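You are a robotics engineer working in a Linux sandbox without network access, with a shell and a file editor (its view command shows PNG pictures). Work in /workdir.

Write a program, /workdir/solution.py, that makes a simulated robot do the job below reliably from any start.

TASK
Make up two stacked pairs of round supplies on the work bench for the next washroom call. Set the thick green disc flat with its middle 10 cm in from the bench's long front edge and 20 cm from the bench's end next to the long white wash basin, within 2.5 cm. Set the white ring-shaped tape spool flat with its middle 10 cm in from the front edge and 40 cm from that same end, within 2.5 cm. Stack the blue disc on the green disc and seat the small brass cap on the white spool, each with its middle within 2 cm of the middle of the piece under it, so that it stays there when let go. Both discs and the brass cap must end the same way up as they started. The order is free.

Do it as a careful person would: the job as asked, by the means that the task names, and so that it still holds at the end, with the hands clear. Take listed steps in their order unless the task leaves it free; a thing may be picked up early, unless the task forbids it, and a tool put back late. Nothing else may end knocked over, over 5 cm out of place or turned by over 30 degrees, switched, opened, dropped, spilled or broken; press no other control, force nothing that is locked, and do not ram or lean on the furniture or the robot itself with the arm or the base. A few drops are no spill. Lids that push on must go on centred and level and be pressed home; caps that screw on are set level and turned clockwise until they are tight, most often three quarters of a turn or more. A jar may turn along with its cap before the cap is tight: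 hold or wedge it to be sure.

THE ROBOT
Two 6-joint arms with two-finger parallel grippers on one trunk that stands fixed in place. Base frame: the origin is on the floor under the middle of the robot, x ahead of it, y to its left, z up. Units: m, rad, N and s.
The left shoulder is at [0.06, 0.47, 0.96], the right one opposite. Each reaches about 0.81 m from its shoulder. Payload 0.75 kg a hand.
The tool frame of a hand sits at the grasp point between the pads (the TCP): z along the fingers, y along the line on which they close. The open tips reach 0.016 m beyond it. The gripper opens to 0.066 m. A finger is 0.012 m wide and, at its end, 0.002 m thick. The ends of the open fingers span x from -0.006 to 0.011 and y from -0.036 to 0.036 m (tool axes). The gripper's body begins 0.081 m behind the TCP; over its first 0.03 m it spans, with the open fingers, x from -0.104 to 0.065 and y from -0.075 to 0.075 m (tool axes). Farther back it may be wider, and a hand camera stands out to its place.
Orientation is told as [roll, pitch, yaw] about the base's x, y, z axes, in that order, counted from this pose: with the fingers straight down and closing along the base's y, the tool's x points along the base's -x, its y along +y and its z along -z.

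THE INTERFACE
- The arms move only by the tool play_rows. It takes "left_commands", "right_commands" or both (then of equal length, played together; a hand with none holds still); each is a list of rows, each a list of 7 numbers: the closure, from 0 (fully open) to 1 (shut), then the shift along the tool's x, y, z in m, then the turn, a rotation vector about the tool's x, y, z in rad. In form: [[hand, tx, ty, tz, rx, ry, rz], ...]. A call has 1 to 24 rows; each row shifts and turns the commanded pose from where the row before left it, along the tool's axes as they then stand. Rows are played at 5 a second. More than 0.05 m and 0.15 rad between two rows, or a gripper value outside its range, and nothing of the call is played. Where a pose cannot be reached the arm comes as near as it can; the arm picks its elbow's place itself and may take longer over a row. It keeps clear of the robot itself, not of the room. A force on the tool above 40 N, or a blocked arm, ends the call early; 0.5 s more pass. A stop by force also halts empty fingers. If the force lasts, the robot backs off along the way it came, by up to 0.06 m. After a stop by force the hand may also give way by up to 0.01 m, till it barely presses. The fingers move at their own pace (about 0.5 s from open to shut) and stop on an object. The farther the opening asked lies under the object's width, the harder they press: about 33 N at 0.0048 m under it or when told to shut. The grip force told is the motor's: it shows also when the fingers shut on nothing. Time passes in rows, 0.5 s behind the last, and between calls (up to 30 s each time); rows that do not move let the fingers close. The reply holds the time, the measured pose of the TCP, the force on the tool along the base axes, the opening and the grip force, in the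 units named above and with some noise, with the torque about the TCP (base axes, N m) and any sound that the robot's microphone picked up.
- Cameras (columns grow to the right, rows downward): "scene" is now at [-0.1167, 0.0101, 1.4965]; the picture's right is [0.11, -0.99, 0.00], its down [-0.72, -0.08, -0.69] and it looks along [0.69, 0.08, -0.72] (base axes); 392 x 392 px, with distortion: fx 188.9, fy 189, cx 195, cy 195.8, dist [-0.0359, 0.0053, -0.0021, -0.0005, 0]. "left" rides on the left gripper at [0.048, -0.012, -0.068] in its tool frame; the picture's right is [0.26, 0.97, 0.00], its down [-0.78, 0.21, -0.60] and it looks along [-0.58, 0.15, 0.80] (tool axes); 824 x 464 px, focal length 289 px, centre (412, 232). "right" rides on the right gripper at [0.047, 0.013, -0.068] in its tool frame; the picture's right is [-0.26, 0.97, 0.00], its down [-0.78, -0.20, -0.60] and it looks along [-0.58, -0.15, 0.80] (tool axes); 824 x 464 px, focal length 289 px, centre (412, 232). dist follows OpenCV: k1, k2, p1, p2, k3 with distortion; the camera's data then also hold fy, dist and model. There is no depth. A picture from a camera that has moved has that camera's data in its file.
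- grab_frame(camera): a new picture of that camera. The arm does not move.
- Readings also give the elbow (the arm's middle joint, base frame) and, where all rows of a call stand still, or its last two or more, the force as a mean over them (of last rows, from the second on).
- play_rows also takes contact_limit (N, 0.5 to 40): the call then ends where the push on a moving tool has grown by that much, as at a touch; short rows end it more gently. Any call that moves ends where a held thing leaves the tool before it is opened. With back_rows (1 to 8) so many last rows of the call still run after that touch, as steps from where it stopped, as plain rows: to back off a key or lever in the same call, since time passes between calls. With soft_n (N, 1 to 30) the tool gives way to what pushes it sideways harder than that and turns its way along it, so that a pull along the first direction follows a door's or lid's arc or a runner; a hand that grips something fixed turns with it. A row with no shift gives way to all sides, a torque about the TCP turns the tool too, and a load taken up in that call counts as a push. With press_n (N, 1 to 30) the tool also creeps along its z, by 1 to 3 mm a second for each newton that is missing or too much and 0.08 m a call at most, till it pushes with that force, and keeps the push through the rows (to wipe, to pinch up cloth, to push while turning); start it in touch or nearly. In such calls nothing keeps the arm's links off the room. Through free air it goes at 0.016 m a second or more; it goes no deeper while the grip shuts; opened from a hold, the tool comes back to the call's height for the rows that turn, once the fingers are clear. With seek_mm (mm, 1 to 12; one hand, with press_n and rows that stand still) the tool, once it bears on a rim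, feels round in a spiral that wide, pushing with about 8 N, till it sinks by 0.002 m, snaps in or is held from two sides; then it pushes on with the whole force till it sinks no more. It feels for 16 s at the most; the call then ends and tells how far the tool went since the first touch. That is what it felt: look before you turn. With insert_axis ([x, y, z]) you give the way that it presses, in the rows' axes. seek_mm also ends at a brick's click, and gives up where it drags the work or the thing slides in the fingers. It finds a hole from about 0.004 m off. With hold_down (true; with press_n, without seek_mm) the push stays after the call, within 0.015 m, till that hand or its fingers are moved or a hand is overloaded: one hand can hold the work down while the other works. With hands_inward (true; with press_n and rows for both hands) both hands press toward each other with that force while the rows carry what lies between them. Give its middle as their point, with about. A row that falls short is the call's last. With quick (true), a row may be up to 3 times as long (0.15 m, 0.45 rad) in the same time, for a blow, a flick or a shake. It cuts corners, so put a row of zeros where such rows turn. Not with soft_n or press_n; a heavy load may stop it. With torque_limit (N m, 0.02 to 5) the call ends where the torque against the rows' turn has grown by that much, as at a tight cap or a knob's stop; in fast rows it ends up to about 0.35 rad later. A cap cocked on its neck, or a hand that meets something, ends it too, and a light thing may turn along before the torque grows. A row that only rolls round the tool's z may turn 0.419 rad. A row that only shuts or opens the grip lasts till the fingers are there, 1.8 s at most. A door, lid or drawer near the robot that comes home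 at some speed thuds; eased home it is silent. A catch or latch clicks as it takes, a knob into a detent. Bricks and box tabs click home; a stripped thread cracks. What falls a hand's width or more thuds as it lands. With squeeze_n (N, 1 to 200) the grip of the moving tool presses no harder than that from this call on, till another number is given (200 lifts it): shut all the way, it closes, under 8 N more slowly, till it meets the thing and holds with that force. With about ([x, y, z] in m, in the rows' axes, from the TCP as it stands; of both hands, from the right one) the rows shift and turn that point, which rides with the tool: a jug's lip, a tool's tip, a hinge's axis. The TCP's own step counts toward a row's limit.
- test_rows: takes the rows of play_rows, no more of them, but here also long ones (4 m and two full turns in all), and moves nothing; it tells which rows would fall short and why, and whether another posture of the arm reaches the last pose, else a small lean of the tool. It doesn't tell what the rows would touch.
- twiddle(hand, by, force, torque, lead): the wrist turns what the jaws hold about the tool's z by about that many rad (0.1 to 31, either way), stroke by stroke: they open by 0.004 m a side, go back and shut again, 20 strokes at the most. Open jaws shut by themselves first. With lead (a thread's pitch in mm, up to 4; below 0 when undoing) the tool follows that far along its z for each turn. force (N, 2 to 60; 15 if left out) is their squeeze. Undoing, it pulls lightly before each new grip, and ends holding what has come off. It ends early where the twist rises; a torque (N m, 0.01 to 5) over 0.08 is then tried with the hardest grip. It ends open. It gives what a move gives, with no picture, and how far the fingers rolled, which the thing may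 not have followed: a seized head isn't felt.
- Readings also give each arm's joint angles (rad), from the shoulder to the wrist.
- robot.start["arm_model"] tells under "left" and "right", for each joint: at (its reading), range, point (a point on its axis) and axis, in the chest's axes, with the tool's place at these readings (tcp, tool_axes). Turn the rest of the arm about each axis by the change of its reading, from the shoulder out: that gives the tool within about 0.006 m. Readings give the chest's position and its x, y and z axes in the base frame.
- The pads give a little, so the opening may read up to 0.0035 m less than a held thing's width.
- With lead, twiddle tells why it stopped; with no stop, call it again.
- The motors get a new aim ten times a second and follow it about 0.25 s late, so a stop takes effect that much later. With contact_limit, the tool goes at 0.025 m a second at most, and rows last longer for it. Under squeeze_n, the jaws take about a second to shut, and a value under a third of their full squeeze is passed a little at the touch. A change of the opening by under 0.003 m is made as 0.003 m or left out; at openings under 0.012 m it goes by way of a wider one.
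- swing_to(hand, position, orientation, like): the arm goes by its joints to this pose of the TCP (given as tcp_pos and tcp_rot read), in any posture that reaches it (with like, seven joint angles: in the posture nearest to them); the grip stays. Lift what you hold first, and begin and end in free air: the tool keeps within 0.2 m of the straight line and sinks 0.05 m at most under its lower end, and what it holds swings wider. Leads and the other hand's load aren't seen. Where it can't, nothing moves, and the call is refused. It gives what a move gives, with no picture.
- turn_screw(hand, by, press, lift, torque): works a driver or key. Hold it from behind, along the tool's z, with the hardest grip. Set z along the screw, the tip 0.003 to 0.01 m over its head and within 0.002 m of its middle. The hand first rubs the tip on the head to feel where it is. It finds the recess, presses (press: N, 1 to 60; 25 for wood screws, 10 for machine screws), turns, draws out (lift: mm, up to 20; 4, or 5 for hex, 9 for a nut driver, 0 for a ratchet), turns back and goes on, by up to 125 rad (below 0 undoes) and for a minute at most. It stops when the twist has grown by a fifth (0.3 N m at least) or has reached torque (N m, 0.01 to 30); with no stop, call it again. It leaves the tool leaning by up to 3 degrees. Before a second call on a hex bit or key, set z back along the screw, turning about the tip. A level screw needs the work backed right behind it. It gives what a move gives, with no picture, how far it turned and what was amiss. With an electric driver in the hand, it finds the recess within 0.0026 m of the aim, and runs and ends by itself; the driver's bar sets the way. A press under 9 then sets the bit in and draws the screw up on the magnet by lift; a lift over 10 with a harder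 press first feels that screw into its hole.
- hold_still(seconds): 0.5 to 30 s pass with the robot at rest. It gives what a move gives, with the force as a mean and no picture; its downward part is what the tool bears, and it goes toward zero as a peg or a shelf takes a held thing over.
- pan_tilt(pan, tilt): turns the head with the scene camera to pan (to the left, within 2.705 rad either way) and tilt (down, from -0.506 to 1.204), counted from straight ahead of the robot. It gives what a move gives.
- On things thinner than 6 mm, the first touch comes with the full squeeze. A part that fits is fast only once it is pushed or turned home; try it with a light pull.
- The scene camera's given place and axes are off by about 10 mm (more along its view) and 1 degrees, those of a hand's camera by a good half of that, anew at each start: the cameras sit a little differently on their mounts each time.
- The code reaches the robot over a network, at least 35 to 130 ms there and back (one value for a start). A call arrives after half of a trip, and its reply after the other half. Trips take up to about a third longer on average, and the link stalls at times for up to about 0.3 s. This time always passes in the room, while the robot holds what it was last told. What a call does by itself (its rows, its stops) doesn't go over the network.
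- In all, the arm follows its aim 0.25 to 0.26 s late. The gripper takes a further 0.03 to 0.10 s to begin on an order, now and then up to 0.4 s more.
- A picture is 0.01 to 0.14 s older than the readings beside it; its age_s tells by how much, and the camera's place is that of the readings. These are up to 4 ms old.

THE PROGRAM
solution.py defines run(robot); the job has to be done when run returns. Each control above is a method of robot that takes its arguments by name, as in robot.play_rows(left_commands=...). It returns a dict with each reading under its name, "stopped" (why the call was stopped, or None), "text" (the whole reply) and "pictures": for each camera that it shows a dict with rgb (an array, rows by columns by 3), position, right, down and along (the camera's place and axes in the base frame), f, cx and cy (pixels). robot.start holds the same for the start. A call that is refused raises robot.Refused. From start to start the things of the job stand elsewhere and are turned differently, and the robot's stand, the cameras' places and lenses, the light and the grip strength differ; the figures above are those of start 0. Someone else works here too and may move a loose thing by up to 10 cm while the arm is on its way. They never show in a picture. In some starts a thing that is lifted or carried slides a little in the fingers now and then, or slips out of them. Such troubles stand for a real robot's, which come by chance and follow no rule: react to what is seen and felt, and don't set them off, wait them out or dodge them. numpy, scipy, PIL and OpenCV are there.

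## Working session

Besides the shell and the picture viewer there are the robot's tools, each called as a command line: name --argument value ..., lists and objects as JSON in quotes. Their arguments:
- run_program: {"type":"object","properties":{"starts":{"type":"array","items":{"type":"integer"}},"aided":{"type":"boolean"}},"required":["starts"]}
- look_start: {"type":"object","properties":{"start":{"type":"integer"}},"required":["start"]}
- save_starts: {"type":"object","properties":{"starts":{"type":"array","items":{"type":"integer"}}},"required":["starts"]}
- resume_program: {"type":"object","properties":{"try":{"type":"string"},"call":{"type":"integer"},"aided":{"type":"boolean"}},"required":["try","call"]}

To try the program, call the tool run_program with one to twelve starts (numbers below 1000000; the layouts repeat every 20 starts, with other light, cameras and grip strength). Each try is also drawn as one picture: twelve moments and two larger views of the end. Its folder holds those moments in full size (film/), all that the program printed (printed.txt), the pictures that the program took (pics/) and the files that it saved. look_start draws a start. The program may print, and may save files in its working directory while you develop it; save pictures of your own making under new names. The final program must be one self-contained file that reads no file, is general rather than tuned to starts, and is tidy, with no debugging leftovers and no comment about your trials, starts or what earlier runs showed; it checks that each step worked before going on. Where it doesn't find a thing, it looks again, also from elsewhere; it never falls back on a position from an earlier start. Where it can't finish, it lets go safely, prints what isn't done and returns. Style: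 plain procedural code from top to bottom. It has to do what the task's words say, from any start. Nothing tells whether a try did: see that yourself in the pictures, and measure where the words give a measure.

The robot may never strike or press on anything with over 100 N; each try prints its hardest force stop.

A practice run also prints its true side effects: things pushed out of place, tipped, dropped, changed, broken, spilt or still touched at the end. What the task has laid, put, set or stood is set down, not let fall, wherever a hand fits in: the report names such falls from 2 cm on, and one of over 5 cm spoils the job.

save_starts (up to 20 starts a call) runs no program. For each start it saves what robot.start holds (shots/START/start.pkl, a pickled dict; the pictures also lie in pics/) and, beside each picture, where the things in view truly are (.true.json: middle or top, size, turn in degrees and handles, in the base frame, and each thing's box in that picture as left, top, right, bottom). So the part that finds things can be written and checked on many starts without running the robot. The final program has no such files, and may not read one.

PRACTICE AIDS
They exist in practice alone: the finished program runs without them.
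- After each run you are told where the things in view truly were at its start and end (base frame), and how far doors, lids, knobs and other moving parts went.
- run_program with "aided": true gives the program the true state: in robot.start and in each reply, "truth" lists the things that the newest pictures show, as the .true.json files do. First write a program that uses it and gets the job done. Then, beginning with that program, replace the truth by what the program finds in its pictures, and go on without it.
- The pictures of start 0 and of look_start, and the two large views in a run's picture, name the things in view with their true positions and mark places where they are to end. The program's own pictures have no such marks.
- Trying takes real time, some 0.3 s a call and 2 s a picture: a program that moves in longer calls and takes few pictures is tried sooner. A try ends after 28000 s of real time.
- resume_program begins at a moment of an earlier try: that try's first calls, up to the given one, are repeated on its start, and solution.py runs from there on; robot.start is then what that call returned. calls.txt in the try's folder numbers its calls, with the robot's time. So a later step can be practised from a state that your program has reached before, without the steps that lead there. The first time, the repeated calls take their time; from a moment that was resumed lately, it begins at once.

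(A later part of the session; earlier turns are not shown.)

View /workdir/pics/a.png

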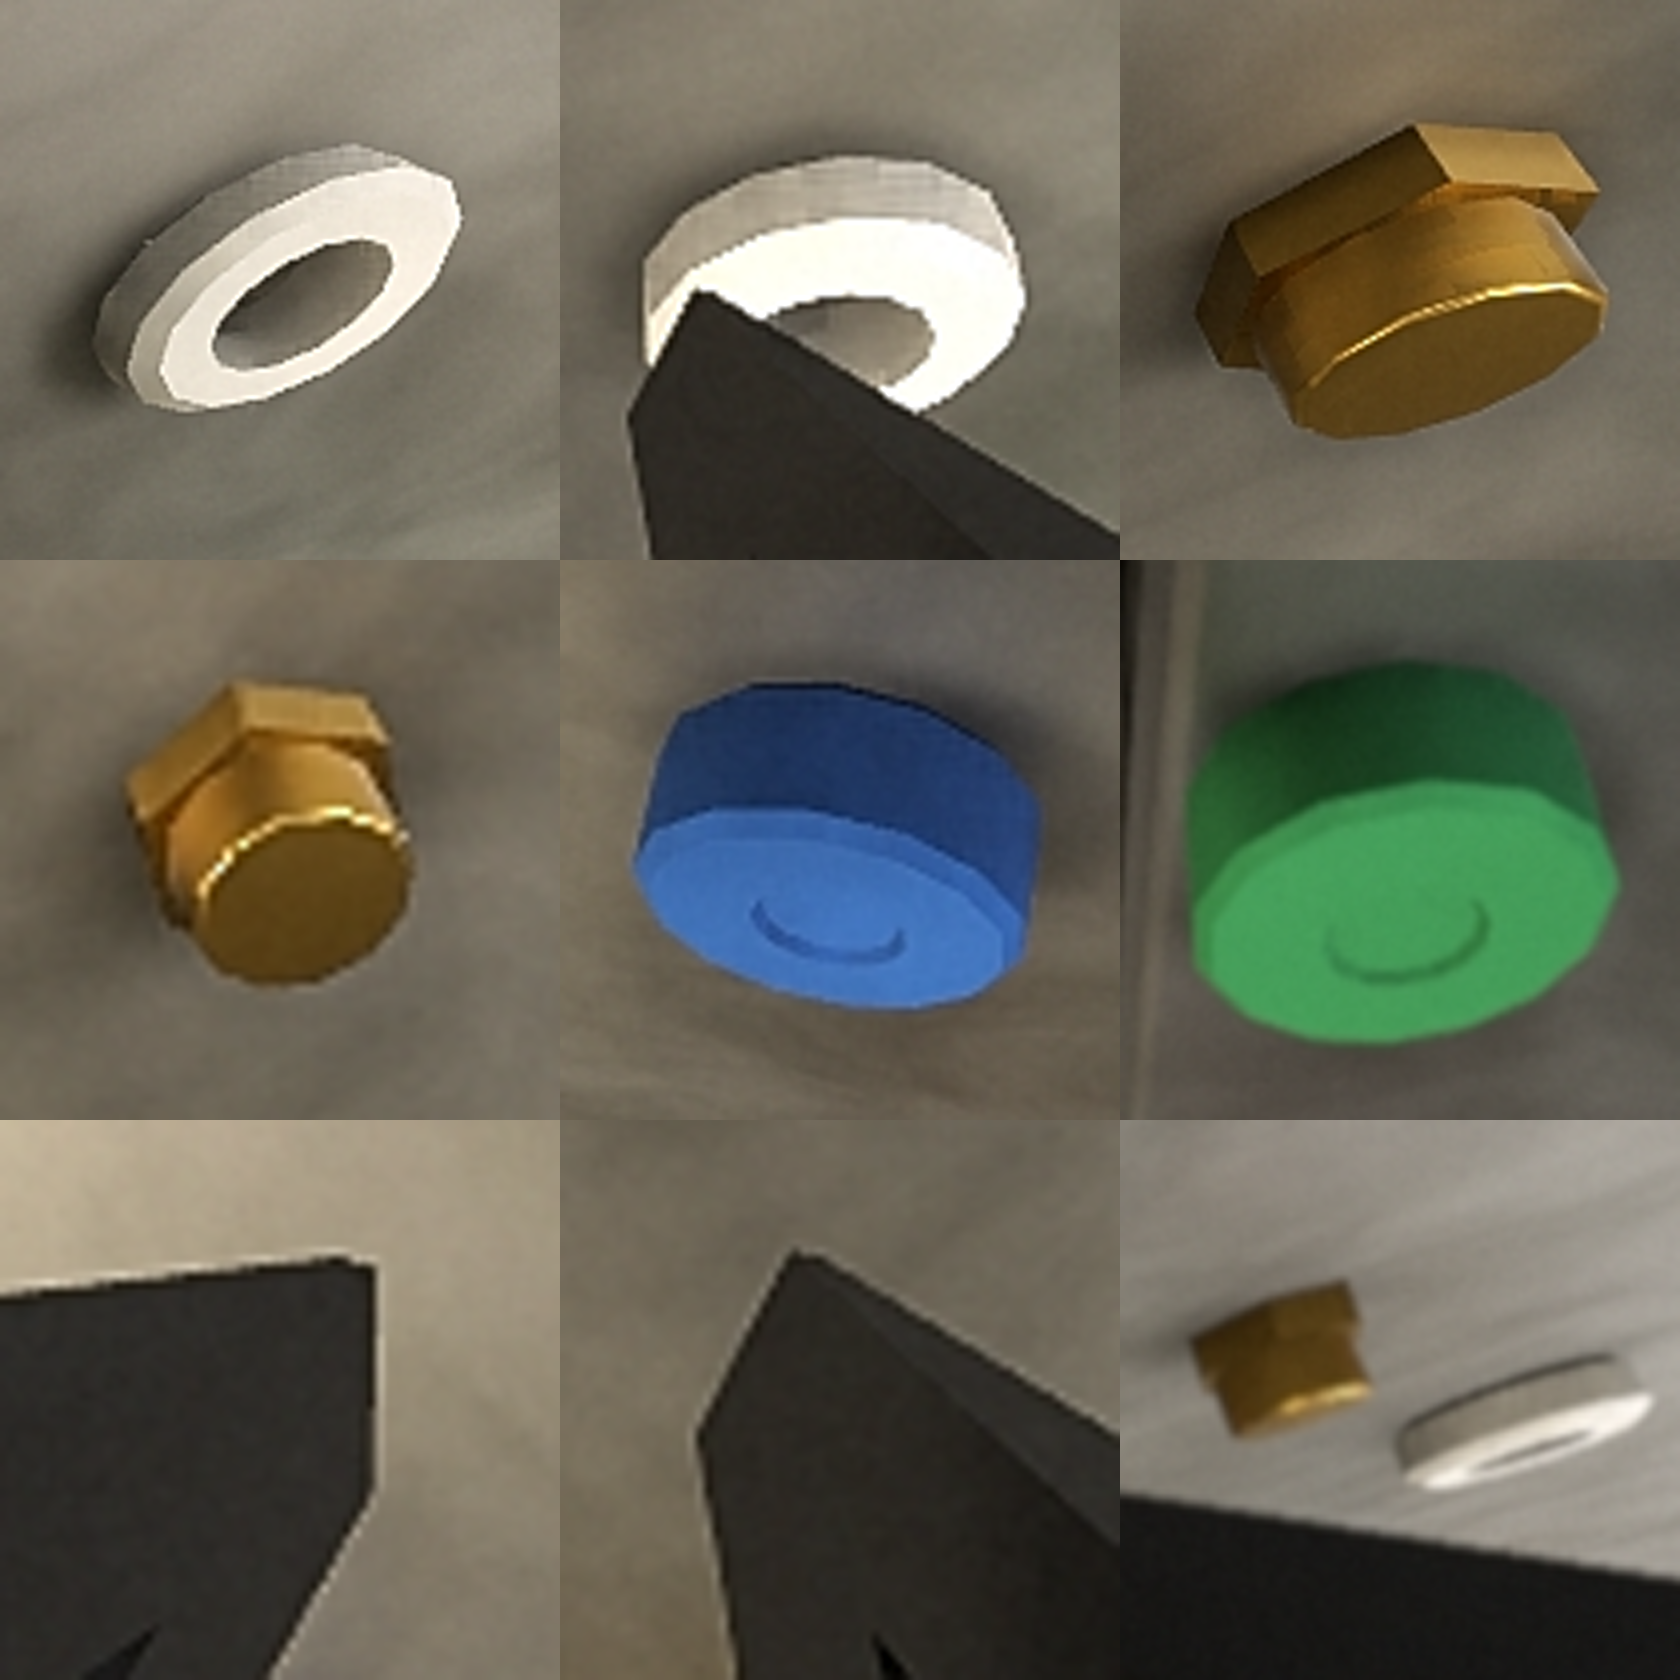

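```bash
cd /workdir; cat > dev/explore2.py <<'EOF'
import numpy as np, pickle, time
from scipy.spatial.transform import Rotation as Rot
np.set_printoptions(precision=1,suppress=True,linewidth=200)
R0=np.diag([-1.,1,-1])
SH={'left':np.array([.06,.47,.96]),'right':np.array([.06,-.47,.96])}
LOG=[]
def rot(rpy): return Rot.from_euler('xyz',rpy).as_matrix()@R0
def pose(r,h): return np.array(r[h+'_tcp_pos']),rot(r[h+'_tcp_rot'])
def rows_to(p,R,p1,R1,g,step=.02,ang=.1):
    rv=Rot.from_matrix(R.T@R1).as_rotvec()
    n=int(max(1,np.ceil(np.linalg.norm(p1-p)/step),np.ceil(np.linalg.norm(rv)/ang)))
    out=[]
    for i in range(n):
        Ri=R@Rot.from_rotvec(rv*i/n).as_matrix()
        out.append([g]+list(map(float,Ri.T@(p1-p)/n))+list(map(float,rv/n)))
    return out
def run(robot):
    r=robot.start
    cmd={h:pose(r,h) for h in SH}
    def rep(h,r,tag):
        p,R=cmd[h]; pm,Rm=pose(r,h)
        yaw=np.arctan2(p[1]-SH[h][1],p[0]-SH[h][0]); Y=Rot.from_euler('z',yaw).as_matrix()
        print(h[0],tag,'cmd',(Y.T@(p-SH[h]*[1,1,0]))*1e3,'meas',Y.T@(pm-SH[h]*[1,1,0])*1e3,'rerr',np.degrees(Y.T@Rot.from_matrix(Rm@R.T).as_rotvec()),'F',Y.T@r[h+'_wrist_force'],np.array(r[h+'_joint angles'])[[0,1,3,4,5,6]].tolist(),r['stopped'],r['clock'])
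        LOG.append(dict(hand=h,cmd=(p,R),r=r,tag=tag))
    def at(h,d,yaw,z): return np.r_[SH[h][:2]+d*np.array([np.cos(yaw),np.sin(yaw)]),z]
    def swing(h,d,yaw,z,tilt):
        p=at(h,d,yaw,z); rpy=[0,-np.radians(tilt),yaw]
        r=robot.swing_to(hand=h,position=p.tolist(),orientation=rpy)
        cmd[h]=(p,rot(rpy)); rep(h,r,'swing'); return r
    def go(h,d,yaw,z,tilt,g=0,tag='go',hold=0,step=.02,**kw):
        p=at(h,d,yaw,z); R=rot([0,-np.radians(tilt),yaw])
        rows=rows_to(*cmd[h],p,R,g,step)+[[g,0,0,0,0,0,0]]*hold
        for i in range(0,len(rows),24):
            r=robot.play_rows(**{h+'_commands':rows[i:i+24]},**kw)
        cmd[h]=(p,R); rep(h,r,tag)
        return r
    def pic(h):
        LOG.append(dict(hand=h,cmd=cmd[h],r=robot.grab_frame(camera=h),tag='pic'))
    for h,yaw,d,tilt in (('right',.66,.66,30),('left',-.5,.6,20)):
        r=swing(h,.45,yaw,1.08,0); print(r['text'])
        go(h,d,yaw,.97,tilt)
        rep(h,robot.hold_still(seconds=1),'hold')
        rep(h,robot.hold_still(seconds=2),'hold')
        z=.97
        for i in range(8): z-=.003; go(h,d,yaw,z,tilt,tag='down')
        for i in range(8): z+=.003; go(h,d,yaw,z,tilt,tag='up  ')
        for i in range(6): z-=.003; go(h,d,yaw,z,tilt,tag='down')
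        for i in range(6): d+=.003; go(h,d,yaw,z,tilt,tag='out ')
        for i in range(6): d-=.003; go(h,d,yaw,z,tilt,tag='in  ')
        for i in range(5): yaw+=.003; go(h,d,yaw,z,tilt,tag='left')
        for i in range(6): yaw-=.003; go(h,d,yaw,z,tilt,tag='rght')
        pic(h)
        go(h,d,yaw,.91,tilt); pic(h)
        r=go(h,d,yaw,.86,tilt,tag='touch',step=.003,contact_limit=6); print(r['text']); pic(h)
        rep(h,robot.hold_still(seconds=1),'hold')
        cmd[h]=pose(r,h)
        go(h,d,yaw,.97,tilt)
        swing(h,d,yaw,.97,tilt)
        for dd,tt in((.70,42),(.73,48),(.745,50),(.755,50),(.76,50),(.73,48),(.68,40)):
            go(h,dd,yaw,.95,tt,tag='far')
        go(h,.4,yaw,1.08,0)
        go(h,.3,0,1.1,0)
    pickle.dump((robot.start,LOG),open('log.pkl','wb'))
EOF
cp dev/explore2.py solution.py
```

```text
(no output)
```

run_program --starts '[0]' --aided true

```text
start 0: the program ran to its end; ended at 130 s after 132 calls; force stops 2, the hardest at 40 N; side effects: none; picture: runs/004_start0/film.png
truly, at the start (base frame, m): rim block middle [0.563, -0.231, 0.871], turned 148.0 degrees; thread tape spool middle [0.592, 0.421, 0.867], turned -105.0 degrees; cistern tablet middle [0.615, 0.074, 0.869], turned 67.0 degrees; brass stop end middle [0.582, 0.268, 0.869], turned 98.0 degrees
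truly, at the end (base frame, m): rim block middle [0.563, -0.231, 0.871], turned 148.0 degrees; thread tape spool middle [0.592, 0.421, 0.867], turned -105.0 degrees; cistern tablet middle [0.615, 0.074, 0.869], turned 67.0 degrees; brass stop end middle [0.582, 0.268, 0.869], turned 98.0 degrees
truly, parts that move: floor cleaner trigger turns from 0 (shut) to 20 (open) degrees: -0 at the start, -0 to -0 on the way, -0 at the end; kitchen scale tare button slides from 0 (shut) to 2 (open) mm: -0 at the start, -0 to -0 on the way, -0 at the end; glass cleaner trigger turns from 0 (shut) to 20 (open) degrees: -0 at the start, -0 to -0 on the way, -0 at the end
left_elbow: [0.273, 0.3529, 1.146]
right_tcp_pos: [0.3517, -0.4803, 1.0923]
right_tcp_rot: [0.004, 0.017, -0.002]
right_wrist_force: [3.0, 0.0, 3.1]
right_wrist_torque: [-0.07, 0.28, -0.04]
right_opening: 0.0659
right_grasp_force: 0.1
right_joint angles: [-0.037, -0.206, 0.0, 1.689, 0.002, 1.677, -0.037]
right_elbow: [0.0569, -0.4701, 1.2661]
left joints allow a turn about the tool's z of: [2.967, -2.967]
chest position: [0.0, 0.0001, 0.96]
chest axes: [[1.0, 0.0, 0.0], [0.0, 1.0, 0.0], [0.0, 0.0, 1.0]]
head pan, tilt: [0.11, 0.806]
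stops so far: 2, the hardest at 40 N
stopped in row 11 (left hand): the force on the tool changed by as much as was asked; the commanded pose now lies on the row's line, as far along as the tool got
l hold cmd [600.  -0. 860.] meas [596.7   1.  883.6] rerr [-0.   1.6  0.1] F [-20.6  -0.1  -2.7] [0.501, 0.721, 1.096, 0.0, 1.004, 0.0] None 113.4
l go cmd [600.  -0. 970.] meas [598.4  -0.6 949.3] rerr [ 0.   2.9 -0.1] F [-3.2 -0.2 -7.9] [0.504, 0.705, 0.899, 0.0, 1.239, 0.0] None 115.0
l swing cmd [600.  -0. 970.] meas [599.3  -0.8 944.4] rerr [ 0.   2.5 -0.1] F [25.6 -0.4  3.3] [0.504, 0.705, 0.915, 0.0, 1.218, 0.0] None 115.7
l far cmd [700.  -0. 950.] meas [697.1  -1.2 936.5] rerr [-0.1  1.8 -0.1] F [-28.4  -0.2  -2.5] [0.504, 0.878, 0.749, 0.0, 0.815, -0.002] None 117.6
l far cmd [730.   0. 950.] meas [727.   -1.2 935.4] rerr [ 0.   1.7 -0.1] F [-33.8  -0.3  -3.1] [0.504, 0.983, 0.599, 0.0, 0.754, 0.0] None 118.7
l far cmd [745.  -0. 950.] meas [742.5  -1.6 934.8] rerr [-0.2  1.6 -0.1] F [-27.4  -0.6  -1.7] [0.504, 1.1, 0.389, 0.0, 0.81, 0.002] None 119.4
l far cmd [755.   0. 950.] meas [745.5  -1.4 935.7] rerr [-0.1  1.4  0. ] F [-13.9  -0.5   1.2] [0.504, 1.162, 0.264, 0.0, 0.869, 0.002] None 120.2
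l far cmd [760.   0. 950.] meas [745.6  -1.3 935.6] rerr [-0.1  1.4  0. ] F [-12.6   0.1   1.4] [0.504, 1.162, 0.262, 0.0, 0.869, 0.002] None 121.0
l far cmd [730.   0. 950.] meas [716.7  -0.8 909.3] rerr [ 0.1  3.3 -0.1] F [34.7  1.2 -0.7] [0.504, 0.948, 0.74, 0.0, 0.674, -0.002] None 121.9
l far cmd [680.  -0. 950.] meas [667.2  -0.6 916.6] rerr [ 0.   2.4 -0.1] F [27.7  0.1 -2.4] [0.504, 0.77, 1.002, 0.0, 0.716, -0.002] None 123.1
l go cmd [ 400.   -0. 1080.] meas [ 394.6    0.9 1064. ] rerr [ 0.   1.6 -0. ] F [18.3  0.5  4.7] [0.501, 0.14, 1.382, 0.0, 1.649, -0.003] None 126.8
l go cmd [ 300.    0. 1100.] meas [ 293.7    3.2 1094. ] rerr [ 0.   1.  -0.2] F [13.9 -0.4  6.1] [-0.01, -0.201, 1.677, 0.0, 1.682, -0.014] None 129.6
```

```bash
cd /workdir; cat $(ls -d runs/*_start0 | tail -1)/printed.txt | grep -v -E '^(left_|right_|chest|head|clock)'
```

```text
r swing cmd [ 450.   -0. 1080.] meas [ 449.2   -1.8 1073.7] rerr [ 0.1  0.8 -0. ] F [-21.9  -0.3 -13.8] [0.654, 0.342, 1.059, 0.002, 1.754, -0.005] None 2.2
r go cmd [660.   0. 970.] meas [655.   -1.1 958.1] rerr [0.1 2.  0.1] F [-31.2   0.2  -5.2] [0.658, 0.831, 0.688, 0.003, 1.136, -0.005] None 5.2
r hold cmd [660.   0. 970.] meas [655.9  -1.1 958.7] rerr [0.1 1.8 0.1] F [-29.4   0.4  -4.5] [0.658, 0.833, 0.681, 0.003, 1.136, -0.005] None 6.7
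r hold cmd [660.   0. 970.] meas [656.5  -1.  959.1] rerr [0.1 1.6 0. ] F [-24.    1.   -3.2] [0.658, 0.834, 0.679, 0.003, 1.134, -0.005] None 9.3
r down cmd [660.   0. 967.] meas [658.   -1.2 959.8] rerr [0.1 1.1 0.1] F [11.8 -0.4  7.1] [0.658, 0.834, 0.679, 0.003, 1.126, -0.005] None 10.0
r down cmd [660.   0. 964.] meas [658.4  -1.  956.8] rerr [0.1 1.  0.1] F [11.9  0.4  8.1] [0.658, 0.834, 0.689, 0.003, 1.114, -0.005] None 11.0
r down cmd [660.   0. 961.] meas [658.9  -1.1 954.5] rerr [ 0.1  0.9 -0. ] F [ 9.6 -0.2  7.3] [0.658, 0.834, 0.698, 0.003, 1.101, -0.005] None 11.7
r down cmd [660.   0. 958.] meas [659.8  -1.2 952.9] rerr [-0.   0.8  0.1] F [ 8.  -0.4  7.3] [0.658, 0.836, 0.7, 0.002, 1.096, -0.005] None 12.5
r down cmd [660.   0. 955.] meas [659.6  -1.2 950.1] rerr [-0.   0.8  0.1] F [ 8.1 -0.1  7.2] [0.658, 0.836, 0.71, 0.002, 1.086, -0.005] None 13.2
r down cmd [660.   0. 952.] meas [660.4  -1.  947.2] rerr [-0.   0.9  0.1] F [4.2 0.3 7. ] [0.658, 0.841, 0.71, 0.002, 1.082, -0.005] None 14.0
r down cmd [660.   0. 949.] meas [659.2  -1.1 939.1] rerr [-0.   1.3  0.1] F [14.8 -0.6  7.4] [0.658, 0.84, 0.737, 0.002, 1.065, -0.005] None 14.9
r down cmd [660.   0. 946.] meas [658.8  -1.2 934.7] rerr [-0.   1.3  0.1] F [15.3 -0.1  6.6] [0.658, 0.84, 0.75, 0.002, 1.052, -0.005] None 15.6
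r up   cmd [660.   0. 949.] meas [658.8  -1.2 934.4] rerr [-0.   1.4  0.1] F [-5.5 -0.3 -1.2] [0.658, 0.84, 0.75, 0.002, 1.051, -0.005] None 16.4
r up   cmd [660.   0. 952.] meas [657.1  -1.  933.6] rerr [-0.   2.   0.1] F [-26.5   0.2  -7.2] [0.658, 0.841, 0.749, 0.002, 1.063, -0.005] None 17.2
r up   cmd [660.   0. 955.] meas [657.2  -0.8 936.8] rerr [-0.   1.9  0.1] F [-27.3  -0.2  -8.2] [0.658, 0.841, 0.738, 0.002, 1.073, -0.003] None 17.9
r up   cmd [660.   0. 958.] meas [657.6  -0.6 940.7] rerr [-0.   1.8  0.1] F [-28.9  -0.5  -6.7] [0.658, 0.841, 0.726, 0.002, 1.084, -0.003] None 18.7
r up   cmd [660.   0. 961.] meas [657.5  -0.6 943.1] rerr [-0.   1.9  0.1] F [-28.    0.8  -7.2] [0.658, 0.841, 0.716, 0.002, 1.094, -0.003] None 19.4
r up   cmd [660.   0. 964.] meas [657.5  -0.5 945.6] rerr [-0.   1.9  0.1] F [-28.5  -0.2  -7.4] [0.658, 0.841, 0.707, 0.002, 1.103, -0.003] None 20.2
r up   cmd [660.   0. 967.] meas [657.7  -0.4 949.3] rerr [-0.   1.8  0.1] F [-28.4  -1.1  -7. ] [0.658, 0.843, 0.695, 0.002, 1.114, -0.003] None 21.0
r up   cmd [660.   0. 970.] meas [657.5  -0.4 951.1] rerr [-0.   1.8  0.1] F [-7.2 -0.8 -2.3] [0.66, 0.843, 0.689, 0.002, 1.119, -0.003] None 21.7
r down cmd [660.   0. 967.] meas [657.6  -0.5 951.2] rerr [-0.   1.8  0.1] F [-8.6  0.2 -2. ] [0.66, 0.843, 0.689, 0.002, 1.119, -0.003] None 22.5
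r down cmd [660.   0. 964.] meas [658.7  -0.5 951.1] rerr [-0.   1.4  0.1] F [16.9 -0.6  6.1] [0.66, 0.841, 0.691, 0.002, 1.112, -0.003] None 23.2
r down cmd [660.   0. 961.] meas [659.   -0.5 948.6] rerr [-0.   1.4  0.1] F [16.5 -1.1  6.4] [0.66, 0.841, 0.7, 0.002, 1.1, -0.003] None 24.0
r down cmd [660.   0. 958.] meas [658.9  -0.3 946.2] rerr [-0.   1.4  0.1] F [16.  -0.5  6.6] [0.66, 0.841, 0.709, 0.002, 1.093, -0.003] None 24.8
r down cmd [660.   0. 955.] meas [658.9  -0.4 942.8] rerr [-0.   1.4  0.1] F [15.8  0.4  5.7] [0.66, 0.841, 0.719, 0.002, 1.082, -0.003] None 25.5
r down cmd [660.   0. 952.] meas [658.1  -0.3 937.2] rerr [-0.   1.6  0.1] F [19.8 -0.8  6.2] [0.66, 0.841, 0.738, 0.002, 1.068, -0.003] None 26.3
r out  cmd [663.   0. 952.] meas [660.4  -0.1 940.3] rerr [-0.   1.3  0.1] F [-34.1  -0.5  -6.5] [0.66, 0.848, 0.717, 0.002, 1.075, -0.003] None 27.1
r out  cmd [666.   0. 952.] meas [663.   -0.4 941. ] rerr [-0.   1.3  0.1] F [-36.2  -0.2  -6.4] [0.66, 0.867, 0.677, 0.002, 1.096, -0.003] None 27.8
r out  cmd [669.  -0. 952.] meas [666.6  -0.3 939.8] rerr [-0.   1.3  0.1] F [-36.4   0.   -7.3] [0.66, 0.894, 0.634, 0.002, 1.115, -0.003] None 28.6
r out  cmd [672.  -0. 952.] meas [668.7  -0.2 939.4] rerr [-0.   1.3  0.1] F [-36.    0.5  -6.4] [0.66, 0.911, 0.6, 0.002, 1.131, -0.003] None 29.3
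r out  cmd [675.   0. 952.] meas [671.7  -0.3 939.2] rerr [-0.   1.3  0.1] F [-37.1  -0.5  -6. ] [0.66, 0.937, 0.552, 0.002, 1.154, -0.003] None 30.1
r out  cmd [678.   0. 952.] meas [674.8  -0.5 940.1] rerr [-0.   1.3  0.1] F [-35.9  -0.6  -6.5] [0.66, 0.972, 0.48, 0.002, 1.19, -0.003] None 30.9
r in   cmd [675.   0. 952.] meas [674.8  -0.5 940.2] rerr [-0.   1.3  0.1] F [10.1 -0.7  4.9] [0.66, 0.972, 0.48, 0.002, 1.19, -0.003] None 31.6
r in   cmd [672.  -0. 952.] meas [670.9  -0.3 920. ] rerr [-0.   3.1  0.1] F [36.7 -0.9  3.4] [0.66, 0.969, 0.546, 0.002, 1.159, -0.003] None 32.4
r in   cmd [669.  -0. 952.] meas [668.8  -0.2 919.9] rerr [-0.   3.1  0.1] F [-33.1   0.1  -5.4] [0.66, 0.951, 0.578, 0.002, 1.145, -0.003] stopped in row 1 (right hand): the force on the tool passed its limit at 40 N (the readings are from after the stop); the commanded pose is now the measured one 33.3
r in   cmd [666.   0. 952.] meas [666.2  -0.2 910. ] rerr [-0.   4.1  0.1] F [29.6 -0.3  4.1] [0.66, 0.949, 0.609, 0.002, 1.131, -0.003] None 34.1
r in   cmd [663.   0. 952.] meas [662.1  -0.3 899.7] rerr [-0.   4.9  0.1] F [-21.8   0.7  -3.7] [0.66, 0.941, 0.656, 0.002, 1.108, -0.003] stopped in row 1 (right hand): the force on the tool passed its limit at 40 N (the readings are from after the stop); the commanded pose is now the measured one 35.2
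r in   cmd [660.   0. 952.] meas [659.8  -0.1 893.8] rerr [-0.   5.5  0.1] F [29.2 -0.2  3. ] [0.66, 0.939, 0.675, 0.002, 1.1, -0.003] None 36.0
r left cmd [660.   0. 952.] meas [659.2  -2.1 892. ] rerr [ 0.   5.7 -0.1] F [22.5 -0.1  0.8] [0.66, 0.939, 0.682, 0.002, 1.096, -0.003] None 36.7
r left cmd [660.  -0. 952.] meas [659.2  -1.4 891.9] rerr [ 0.1  5.7 -0.2] F [30.  -0.5  3.2] [0.663, 0.939, 0.682, 0.002, 1.096, 0.0] None 37.5
r left cmd [660.   0. 952.] meas [658.9  -1.7 891.7] rerr [ 0.3  5.7 -0.1] F [31.1  0.4  2.6] [0.665, 0.939, 0.682, 0.005, 1.096, -0.003] None 38.2
r left cmd [660.   0. 952.] meas [658.2  -1.8 889.9] rerr [ 0.3  5.9 -0.2] F [33.2 -0.7  2. ] [0.667, 0.939, 0.689, 0.005, 1.094, -0.003] None 39.0
r left cmd [660.  -0. 952.] meas [658.3  -1.7 889.1] rerr [ 0.3  5.9 -0. ] F [33.7 -1.1  2.8] [0.67, 0.937, 0.695, 0.005, 1.089, -0.005] None 39.8
r rght cmd [660.   0. 952.] meas [657.5   0.6 886.6] rerr [0.1 6.  0.3] F [27.8 -0.2  0.3] [0.672, 0.937, 0.702, 0.007, 1.084, -0.007] None 40.5
r rght cmd [660.   0. 952.] meas [657.5   1.9 886.8] rerr [0.1 6.  0.2] F [23.9  0.6 -1.4] [0.67, 0.937, 0.702, 0.005, 1.084, -0.003] None 41.3
r rght cmd [660.  -0. 952.] meas [657.5   1.1 886.8] rerr [0.1 6.  0.2] F [18.7  1.3 -2. ] [0.667, 0.937, 0.702, 0.003, 1.084, -0.005] None 42.1
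r rght cmd [660.   0. 952.] meas [657.7   0.4 887.2] rerr [0.1 6.  0.4] F [-0.7  0.7 -5.1] [0.661, 0.937, 0.702, 0.005, 1.084, -0.009] None 42.8
r rght cmd [660.   0. 952.] meas [657.7   1.4 887.6] rerr [0.1 5.9 0.3] F [ 1.   0.8 -4.6] [0.661, 0.935, 0.702, 0.005, 1.086, -0.007] None 43.6
r rght cmd [660.   0. 952.] meas [657.7   2.  887.7] rerr [0.1 5.9 0.4] F [-3.9  0.6 -4.8] [0.66, 0.935, 0.7, 0.003, 1.086, -0.005] None 44.3
r go cmd [660.   0. 910.] meas [659.    0.5 878.9] rerr [ 0.2  3.4 -0. ] F [12.6  0.6 17.4] [0.656, 0.902, 0.806, 0.003, 0.969, 0.0] None 45.6
r touch cmd [660.   0. 860.] meas [659.5   0.5 879.2] rerr [ 0.3  2.5 -0.2] F [-8.6  0.5 -0.4] [0.658, 0.89, 0.833, 0.003, 0.939, 0.003] stopped in row 5 (right hand): the force on the tool changed by as much as was asked; the commanded pose now lies on the row's line, as far along as the tool got 47.2
right joints allow a turn about the tool's z of: [2.967, -2.967]
stops so far: 2, the hardest at 40 N
stopped in row 5 (right hand): the force on the tool changed by as much as was asked; the commanded pose now lies on the row's line, as far along as the tool got
r hold cmd [660.   0. 860.] meas [659.6   0.6 879.3] rerr [ 0.3  2.5 -0.2] F [-6.9  0.4 -0.8] [0.658, 0.89, 0.833, 0.003, 0.939, 0.003] None 48.8
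r go cmd [660.   0. 970.] meas [659.    0.7 947.4] rerr [0.1 2.1 0.2] F [-6.  -0.1 -9.5] [0.658, 0.859, 0.67, 0.002, 1.127, -0.003] None 50.4
r swing cmd [660.   0. 970.] meas [659.2   0.6 948.3] rerr [-0.   2.   0.2] F [22.1  0.5  5.4] [0.658, 0.857, 0.668, 0.002, 1.127, -0.003] None 51.2
r far cmd [700.   0. 950.] meas [698.7   0.5 944.9] rerr [-0.1  1.1  0.2] F [7.7 0.6 7.3] [0.658, 0.874, 0.735, 0.0, 0.82, -0.003] None 52.3
r far cmd [730.   0. 950.] meas [726.5   0.4 935.2] rerr [0.1 2.1 0.3] F [-34.7  -0.3  -1.3] [0.656, 0.988, 0.586, 0.005, 0.768, -0.007] None 53.4
r far cmd [745.   0. 950.] meas [745.   -0.6 937.1] rerr [ 0.   1.3 -0.1] F [ 6.3 -0.3  4.3] [0.656, 1.145, 0.293, 0.0, 0.855, 0.0] None 54.3
r far cmd [755.   0. 950.] meas [746.   -1.1 935.7] rerr [-0.1  1.3 -0.2] F [-10.6   0.1   1.1] [0.656, 1.169, 0.253, -0.005, 0.871, 0.002] None 55.3
r far cmd [760.   0. 950.] meas [746.1  -1.2 935.9] rerr [-0.1  1.3 -0.2] F [-4.3 -0.6  1.8] [0.656, 1.169, 0.25, -0.005, 0.871, 0.002] None 56.1
r far cmd [730.   0. 950.] meas [716.   -1.  910.6] rerr [-0.1  3.4 -0.3] F [37.2 -0.6  0.2] [0.658, 0.942, 0.745, -0.007, 0.675, 0.007] None 57.1
r far cmd [680.   0. 950.] meas [667.1  -0.6 915.1] rerr [-0.2  2.6 -0.2] F [21.2  0.  -3.6] [0.658, 0.771, 0.998, -0.005, 0.719, 0.005] None 58.4
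r go cmd [ 400.   -0. 1080.] meas [ 393.1    0.1 1067.8] rerr [ 0.   1.5 -0.2] F [18.4 -0.8  4.7] [0.658, 0.134, 1.377, 0.0, 1.658, 0.002] None 62.1
r go cmd [ 300.    0. 1100.] meas [ 294.4   -9.2 1090.8] rerr [-0.   1.3  0.2] F [14.3 -0.4  7.8] [-0.031, -0.195, 1.684, 0.0, 1.677, -0.035] None 65.3
l swing cmd [ 450.   -0. 1080.] meas [ 446.8   -1.  1073.4] rerr [-0.   1.1  0.2] F [-19.9  -0.4  -9.9] [0.503, 0.335, 1.07, 0.0, 1.756, 0.005] None 66.7
stops so far: 2, the hardest at 40 N
l go cmd [600.   0. 970.] meas [595.8   0.6 959.2] rerr [0.1 1.8 0.2] F [-25.   -0.7  -5. ] [0.499, 0.675, 0.923, -0.002, 1.229, 0.002] None 69.2
l hold cmd [600.   0. 970.] meas [597.8   0.9 959.3] rerr [-0.   1.6  0.2] F [-25.2  -1.1  -4.1] [0.499, 0.679, 0.915, -0.002, 1.227, 0.002] None 70.8
l hold cmd [600.   0. 970.] meas [598.3   1.2 959.6] rerr [-0.   1.5  0.2] F [-19.1  -0.7  -3.1] [0.499, 0.681, 0.913, -0.002, 1.227, 0.002] None 73.3
l down cmd [600.   0. 967.] meas [599.8   1.  958.6] rerr [-0.   1.1  0.2] F [8.1 0.3 6.7] [0.499, 0.681, 0.916, -0.002, 1.216, 0.002] None 74.1
l down cmd [600.   0. 964.] meas [598.7   1.1 954. ] rerr [-0.   1.4  0.1] F [10.8 -0.7  6.1] [0.499, 0.682, 0.929, -0.002, 1.206, 0.002] None 74.8
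l down cmd [600.   0. 961.] meas [599.1   1.1 952.7] rerr [-0.   1.2  0.2] F [10.2  0.2  7.2] [0.499, 0.682, 0.934, -0.002, 1.199, 0.002] None 75.6
l down cmd [600.   0. 958.] meas [599.8   0.9 950.9] rerr [-0.   1.1  0.2] F [ 7.9 -0.   6.3] [0.499, 0.682, 0.941, -0.002, 1.189, 0.002] None 76.4
l down cmd [600.   0. 955.] meas [600.2   1.1 949.6] rerr [-0.   0.9  0.2] F [ 7.4 -0.   7. ] [0.499, 0.682, 0.944, -0.002, 1.183, 0.002] None 77.1
l down cmd [600.   0. 952.] meas [599.8   1.  946.8] rerr [-0.   1.   0.2] F [8.2 0.4 6.8] [0.499, 0.682, 0.953, -0.002, 1.175, 0.002] None 77.9
l down cmd [600.   0. 949.] meas [600.3   0.9 945.4] rerr [-0.   0.9  0.1] F [ 2.8 -0.3  5.9] [0.499, 0.684, 0.956, -0.002, 1.168, 0.002] None 78.7
l down cmd [600.   0. 946.] meas [599.6   0.6 939.7] rerr [-0.   1.1  0.2] F [ 8.1 -0.4  5.4] [0.499, 0.686, 0.97, -0.002, 1.155, 0.002] None 79.4
l up   cmd [600.   0. 949.] meas [599.    0.7 939.4] rerr [-0.   1.3  0.2] F [-13.7  -0.2  -2.1] [0.499, 0.686, 0.97, -0.002, 1.159, 0.002] None 80.2
l up   cmd [600.   0. 952.] meas [598.4   0.7 940.9] rerr [-0.   1.6  0.1] F [-25.3   0.6  -5.7] [0.499, 0.686, 0.965, -0.002, 1.169, 0.002] None 80.9
l up   cmd [600.   0. 955.] meas [598.7   0.8 944.3] rerr [-0.   1.5  0.1] F [-26.5  -0.2  -5.6] [0.499, 0.686, 0.953, -0.002, 1.18, 0.002] None 81.7
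l up   cmd [600.   0. 958.] meas [598.2   0.8 944.2] rerr [-0.   1.7  0.1] F [-20.3  -0.4  -5. ] [0.499, 0.686, 0.953, -0.002, 1.183, 0.002] None 82.5
l up   cmd [600.   0. 961.] meas [597.9   0.6 946.9] rerr [-0.   1.8  0.2] F [-23.3   0.1  -6.6] [0.499, 0.686, 0.944, -0.002, 1.196, 0.002] None 83.2
l up   cmd [600.   0. 964.] meas [597.5   1.  948.2] rerr [-0.   2.   0.2] F [-21.4  -0.2  -6.6] [0.499, 0.686, 0.939, -0.002, 1.204, 0.002] None 84.0
l up   cmd [600.   0. 967.] meas [596.9   0.9 949.9] rerr [-0.   2.1  0.2] F [-21.4  -0.2  -6.6] [0.499, 0.686, 0.932, -0.002, 1.211, 0.002] None 84.7
l up   cmd [600.   0. 970.] meas [597.7   1.  954.2] rerr [-0.   2.   0.1] F [-21.5  -0.6  -6.9] [0.499, 0.686, 0.92, -0.002, 1.222, 0.002] None 85.5
l down cmd [600.   0. 967.] meas [598.3   0.9 954.5] rerr [-0.   1.8  0.2] F [ 0.3 -0.1  2.1] [0.499, 0.686, 0.918, -0.002, 1.22, 0.002] None 86.3
l down cmd [600.   0. 964.] meas [599.3   0.9 953.5] rerr [-0.   1.5  0.2] F [12.6  0.5  6.2] [0.499, 0.686, 0.922, -0.002, 1.211, 0.002] None 87.0
l down cmd [600.   0. 961.] meas [598.7   0.7 948.7] rerr [-0.   1.6  0.1] F [14.1  0.3  6.7] [0.499, 0.688, 0.937, -0.002, 1.197, 0.002] None 87.8
l down cmd [600.   0. 958.] meas [598.9   0.6 946.9] rerr [-0.   1.5  0.2] F [12.5 -0.3  6. ] [0.499, 0.688, 0.944, -0.002, 1.189, 0.002] None 88.5
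l down cmd [600.   0. 955.] meas [598.7   0.7 943. ] rerr [-0.   1.6  0.2] F [14.9 -0.   6.2] [0.499, 0.688, 0.955, -0.002, 1.178, 0.002] None 89.3
l down cmd [600.   0. 952.] meas [598.2   0.7 939.9] rerr [-0.   1.6  0.2] F [13.2  1.1  6.1] [0.499, 0.688, 0.965, -0.002, 1.168, 0.002] None 90.1
l out  cmd [603.   0. 952.] meas [599.4   0.6 942.1] rerr [-0.   1.4  0.1] F [-27.6   1.   -3.9] [0.499, 0.688, 0.96, -0.002, 1.171, 0.002] None 90.8
l out  cmd [606.   0. 952.] meas [603.5   0.2 941.1] rerr [-0.   1.4  0.1] F [-27.3   0.8  -5.7] [0.499, 0.709, 0.923, -0.002, 1.185, 0.002] None 91.6
l out  cmd [609.   0. 952.] meas [606.    0.5 941.7] rerr [-0.   1.4  0.1] F [-28.8  -0.3  -6. ] [0.499, 0.721, 0.901, -0.002, 1.197, 0.002] None 92.3
l out  cmd [612.   0. 952.] meas [609.3   0.5 940.4] rerr [-0.   1.5  0.2] F [-29.2   0.8  -4.6] [0.499, 0.738, 0.871, -0.002, 1.21, 0.002] None 93.1
l out  cmd [615.   0. 952.] meas [612.    0.3 941.3] rerr [-0.   1.4  0.2] F [-29.9   0.3  -5.8] [0.499, 0.752, 0.843, -0.002, 1.222, 0.002] None 93.9
l out  cmd [618.   0. 952.] meas [615.1   0.1 941.6] rerr [-0.   1.5  0.2] F [-30.2  -0.1  -5.3] [0.499, 0.77, 0.81, -0.002, 1.237, 0.002] None 94.6
l in   cmd [615.   0. 952.] meas [614.8   0.4 939.5] rerr [-0.   1.6  0.1] F [14.5 -0.6  6.4] [0.499, 0.773, 0.812, -0.002, 1.237, 0.002] None 95.4
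l in   cmd [612.   0. 952.] meas [611.3   0.2 927.3] rerr [-0.   2.7  0.2] F [27.3 -0.1  3.4] [0.499, 0.773, 0.846, -0.002, 1.218, 0.002] None 96.4
l in   cmd [609.   0. 952.] meas [606.8   0.2 921.8] rerr [-0.   3.1  0.2] F [32.5  0.1  2.7] [0.499, 0.759, 0.89, -0.002, 1.197, 0.002] None 97.1
l in   cmd [606.   0. 952.] meas [603.8   0.2 921.9] rerr [-0.   3.1  0.2] F [31.8  0.2  2.4] [0.499, 0.745, 0.916, -0.002, 1.185, 0.002] None 97.9
l in   cmd [603.   0. 952.] meas [601.1   0.2 921.8] rerr [-0.   3.2  0.2] F [31.4  0.5  1.5] [0.499, 0.733, 0.939, -0.002, 1.178, 0.002] None 98.6
l in   cmd [600.   0. 952.] meas [598.6   0.2 922.1] rerr [-0.   3.1  0.2] F [30.8 -0.1  1.9] [0.499, 0.717, 0.965, 0.0, 1.164, 0.002] None 99.4
l left cmd [600.   0. 952.] meas [598.   -1.6 922.2] rerr [-0.   3.1 -0. ] F [13.  -1.4 -3.5] [0.499, 0.716, 0.969, 0.0, 1.162, 0.002] None 100.2
l left cmd [600.  -0. 952.] meas [598.1  -1.7 922.1] rerr [ 0.   3.  -0.2] F [24.6 -0.7 -0.1] [0.497, 0.716, 0.969, 0.0, 1.162, -0.002] None 100.9
l left cmd [600.  -0. 952.] meas [598.1  -1.8 922.5] rerr [ 0.1  3.  -0.3] F [16.7 -0.6 -1.8] [0.494, 0.714, 0.97, 0.0, 1.162, -0.002] None 101.7
l left cmd [600.  -0. 952.] meas [598.1  -3.2 922.7] rerr [ 0.2  3.  -0.4] F [19.6 -0.6 -1.7] [0.494, 0.714, 0.97, -0.003, 1.162, 0.0] None 102.5
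l left cmd [600.  -0. 952.] meas [597.8  -2.5 922.7] rerr [ 0.2  3.  -0.2] F [15.  -0.2 -1.7] [0.49, 0.714, 0.97, -0.003, 1.162, 0.0] None 103.2
l rght cmd [600.  -0. 952.] meas [597.8  -0.6 922.9] rerr [ 0.2  3.  -0.1] F [14.8  0.5 -1.8] [0.49, 0.714, 0.97, -0.003, 1.162, 0.0] None 104.0
l rght cmd [600.  -0. 952.] meas [597.8   1.2 923.1] rerr [0.2 3.  0.1] F [15.6  0.7 -2. ] [0.49, 0.714, 0.97, -0.003, 1.162, 0.0] None 104.7
l rght cmd [600.  -0. 952.] meas [597.8   2.4 923.2] rerr [0.2 3.  0.3] F [20.5  0.3 -0.9] [0.49, 0.712, 0.97, -0.003, 1.162, 0.0] None 105.5
l rght cmd [600.   0. 952.] meas [597.5   3.1 922.5] rerr [-0.   2.8  0.3] F [30.   0.6  2.4] [0.492, 0.71, 0.979, 0.0, 1.154, -0.002] None 106.3
l rght cmd [600.   0. 952.] meas [597.4   2.1 922.7] rerr [-0.   2.8  0.2] F [21.   1.2 -1.3] [0.496, 0.709, 0.981, 0.0, 1.154, -0.002] None 107.0
l rght cmd [600.  -0. 952.] meas [597.    1.5 922.7] rerr [-0.1  2.8  0.2] F [20.8  0.2 -1.4] [0.501, 0.709, 0.981, 0.0, 1.154, 0.0] None 107.8
l go cmd [600.  -0. 910.] meas [598.2   1.1 897.4] rerr [-0.1  1.3  0.2] F [12.9  0.6  3.7] [0.501, 0.71, 1.068, 0.0, 1.038, 0.0] None 109.0
l touch cmd [600.  -0. 860.] meas [598.3   1.2 882.1] rerr [-0.   0.9  0.3] F [-14.8   0.3  -2.2] [0.501, 0.721, 1.105, -0.002, 0.984, 0.003] stopped in row 11 (left hand): the force on the tool changed by as much as was asked; the commanded pose now lies on the row's line, as far along as the tool got 111.8
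left joints allow a turn about the tool's z of: [2.967, -2.967]
stops so far: 2, the hardest at 40 N
stopped in row 11 (left hand): the force on the tool changed by as much as was asked; the commanded pose now lies on the row's line, as far along as the tool got
l hold cmd [600.  -0. 860.] meas [596.7   1.  883.6] rerr [-0.   1.6  0.1] F [-20.6  -0.1  -2.7] [0.501, 0.721, 1.096, 0.0, 1.004, 0.0] None 113.4
l go cmd [600.  -0. 970.] meas [598.4  -0.6 949.3] rerr [ 0.   2.9 -0.1] F [-3.2 -0.2 -7.9] [0.504, 0.705, 0.899, 0.0, 1.239, 0.0] None 115.0
l swing cmd [600.  -0. 970.] meas [599.3  -0.8 944.4] rerr [ 0.   2.5 -0.1] F [25.6 -0.4  3.3] [0.504, 0.705, 0.915, 0.0, 1.218, 0.0] None 115.7
l far cmd [700.  -0. 950.] meas [697.1  -1.2 936.5] rerr [-0.1  1.8 -0.1] F [-28.4  -0.2  -2.5] [0.504, 0.878, 0.749, 0.0, 0.815, -0.002] None 117.6
l far cmd [730.   0. 950.] meas [727.   -1.2 935.4] rerr [ 0.   1.7 -0.1] F [-33.8  -0.3  -3.1] [0.504, 0.983, 0.599, 0.0, 0.754, 0.0] None 118.7
l far cmd [745.  -0. 950.] meas [742.5  -1.6 934.8] rerr [-0.2  1.6 -0.1] F [-27.4  -0.6  -1.7] [0.504, 1.1, 0.389, 0.0, 0.81, 0.002] None 119.4
l far cmd [755.   0. 950.] meas [745.5  -1.4 935.7] rerr [-0.1  1.4  0. ] F [-13.9  -0.5   1.2] [0.504, 1.162, 0.264, 0.0, 0.869, 0.002] None 120.2
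l far cmd [760.   0. 950.] meas [745.6  -1.3 935.6] rerr [-0.1  1.4  0. ] F [-12.6   0.1   1.4] [0.504, 1.162, 0.262, 0.0, 0.869, 0.002] None 121.0
l far cmd [730.   0. 950.] meas [716.7  -0.8 909.3] rerr [ 0.1  3.3 -0.1] F [34.7  1.2 -0.7] [0.504, 0.948, 0.74, 0.0, 0.674, -0.002] None 121.9
l far cmd [680.  -0. 950.] meas [667.2  -0.6 916.6] rerr [ 0.   2.4 -0.1] F [27.7  0.1 -2.4] [0.504, 0.77, 1.002, 0.0, 0.716, -0.002] None 123.1
l go cmd [ 400.   -0. 1080.] meas [ 394.6    0.9 1064. ] rerr [ 0.   1.6 -0. ] F [18.3  0.5  4.7] [0.501, 0.14, 1.382, 0.0, 1.649, -0.003] None 126.8
l go cmd [ 300.    0. 1100.] meas [ 293.7    3.2 1094. ] rerr [ 0.   1.  -0.2] F [13.9 -0.4  6.1] [-0.01, -0.201, 1.677, 0.0, 1.682, -0.014] None 129.6
```

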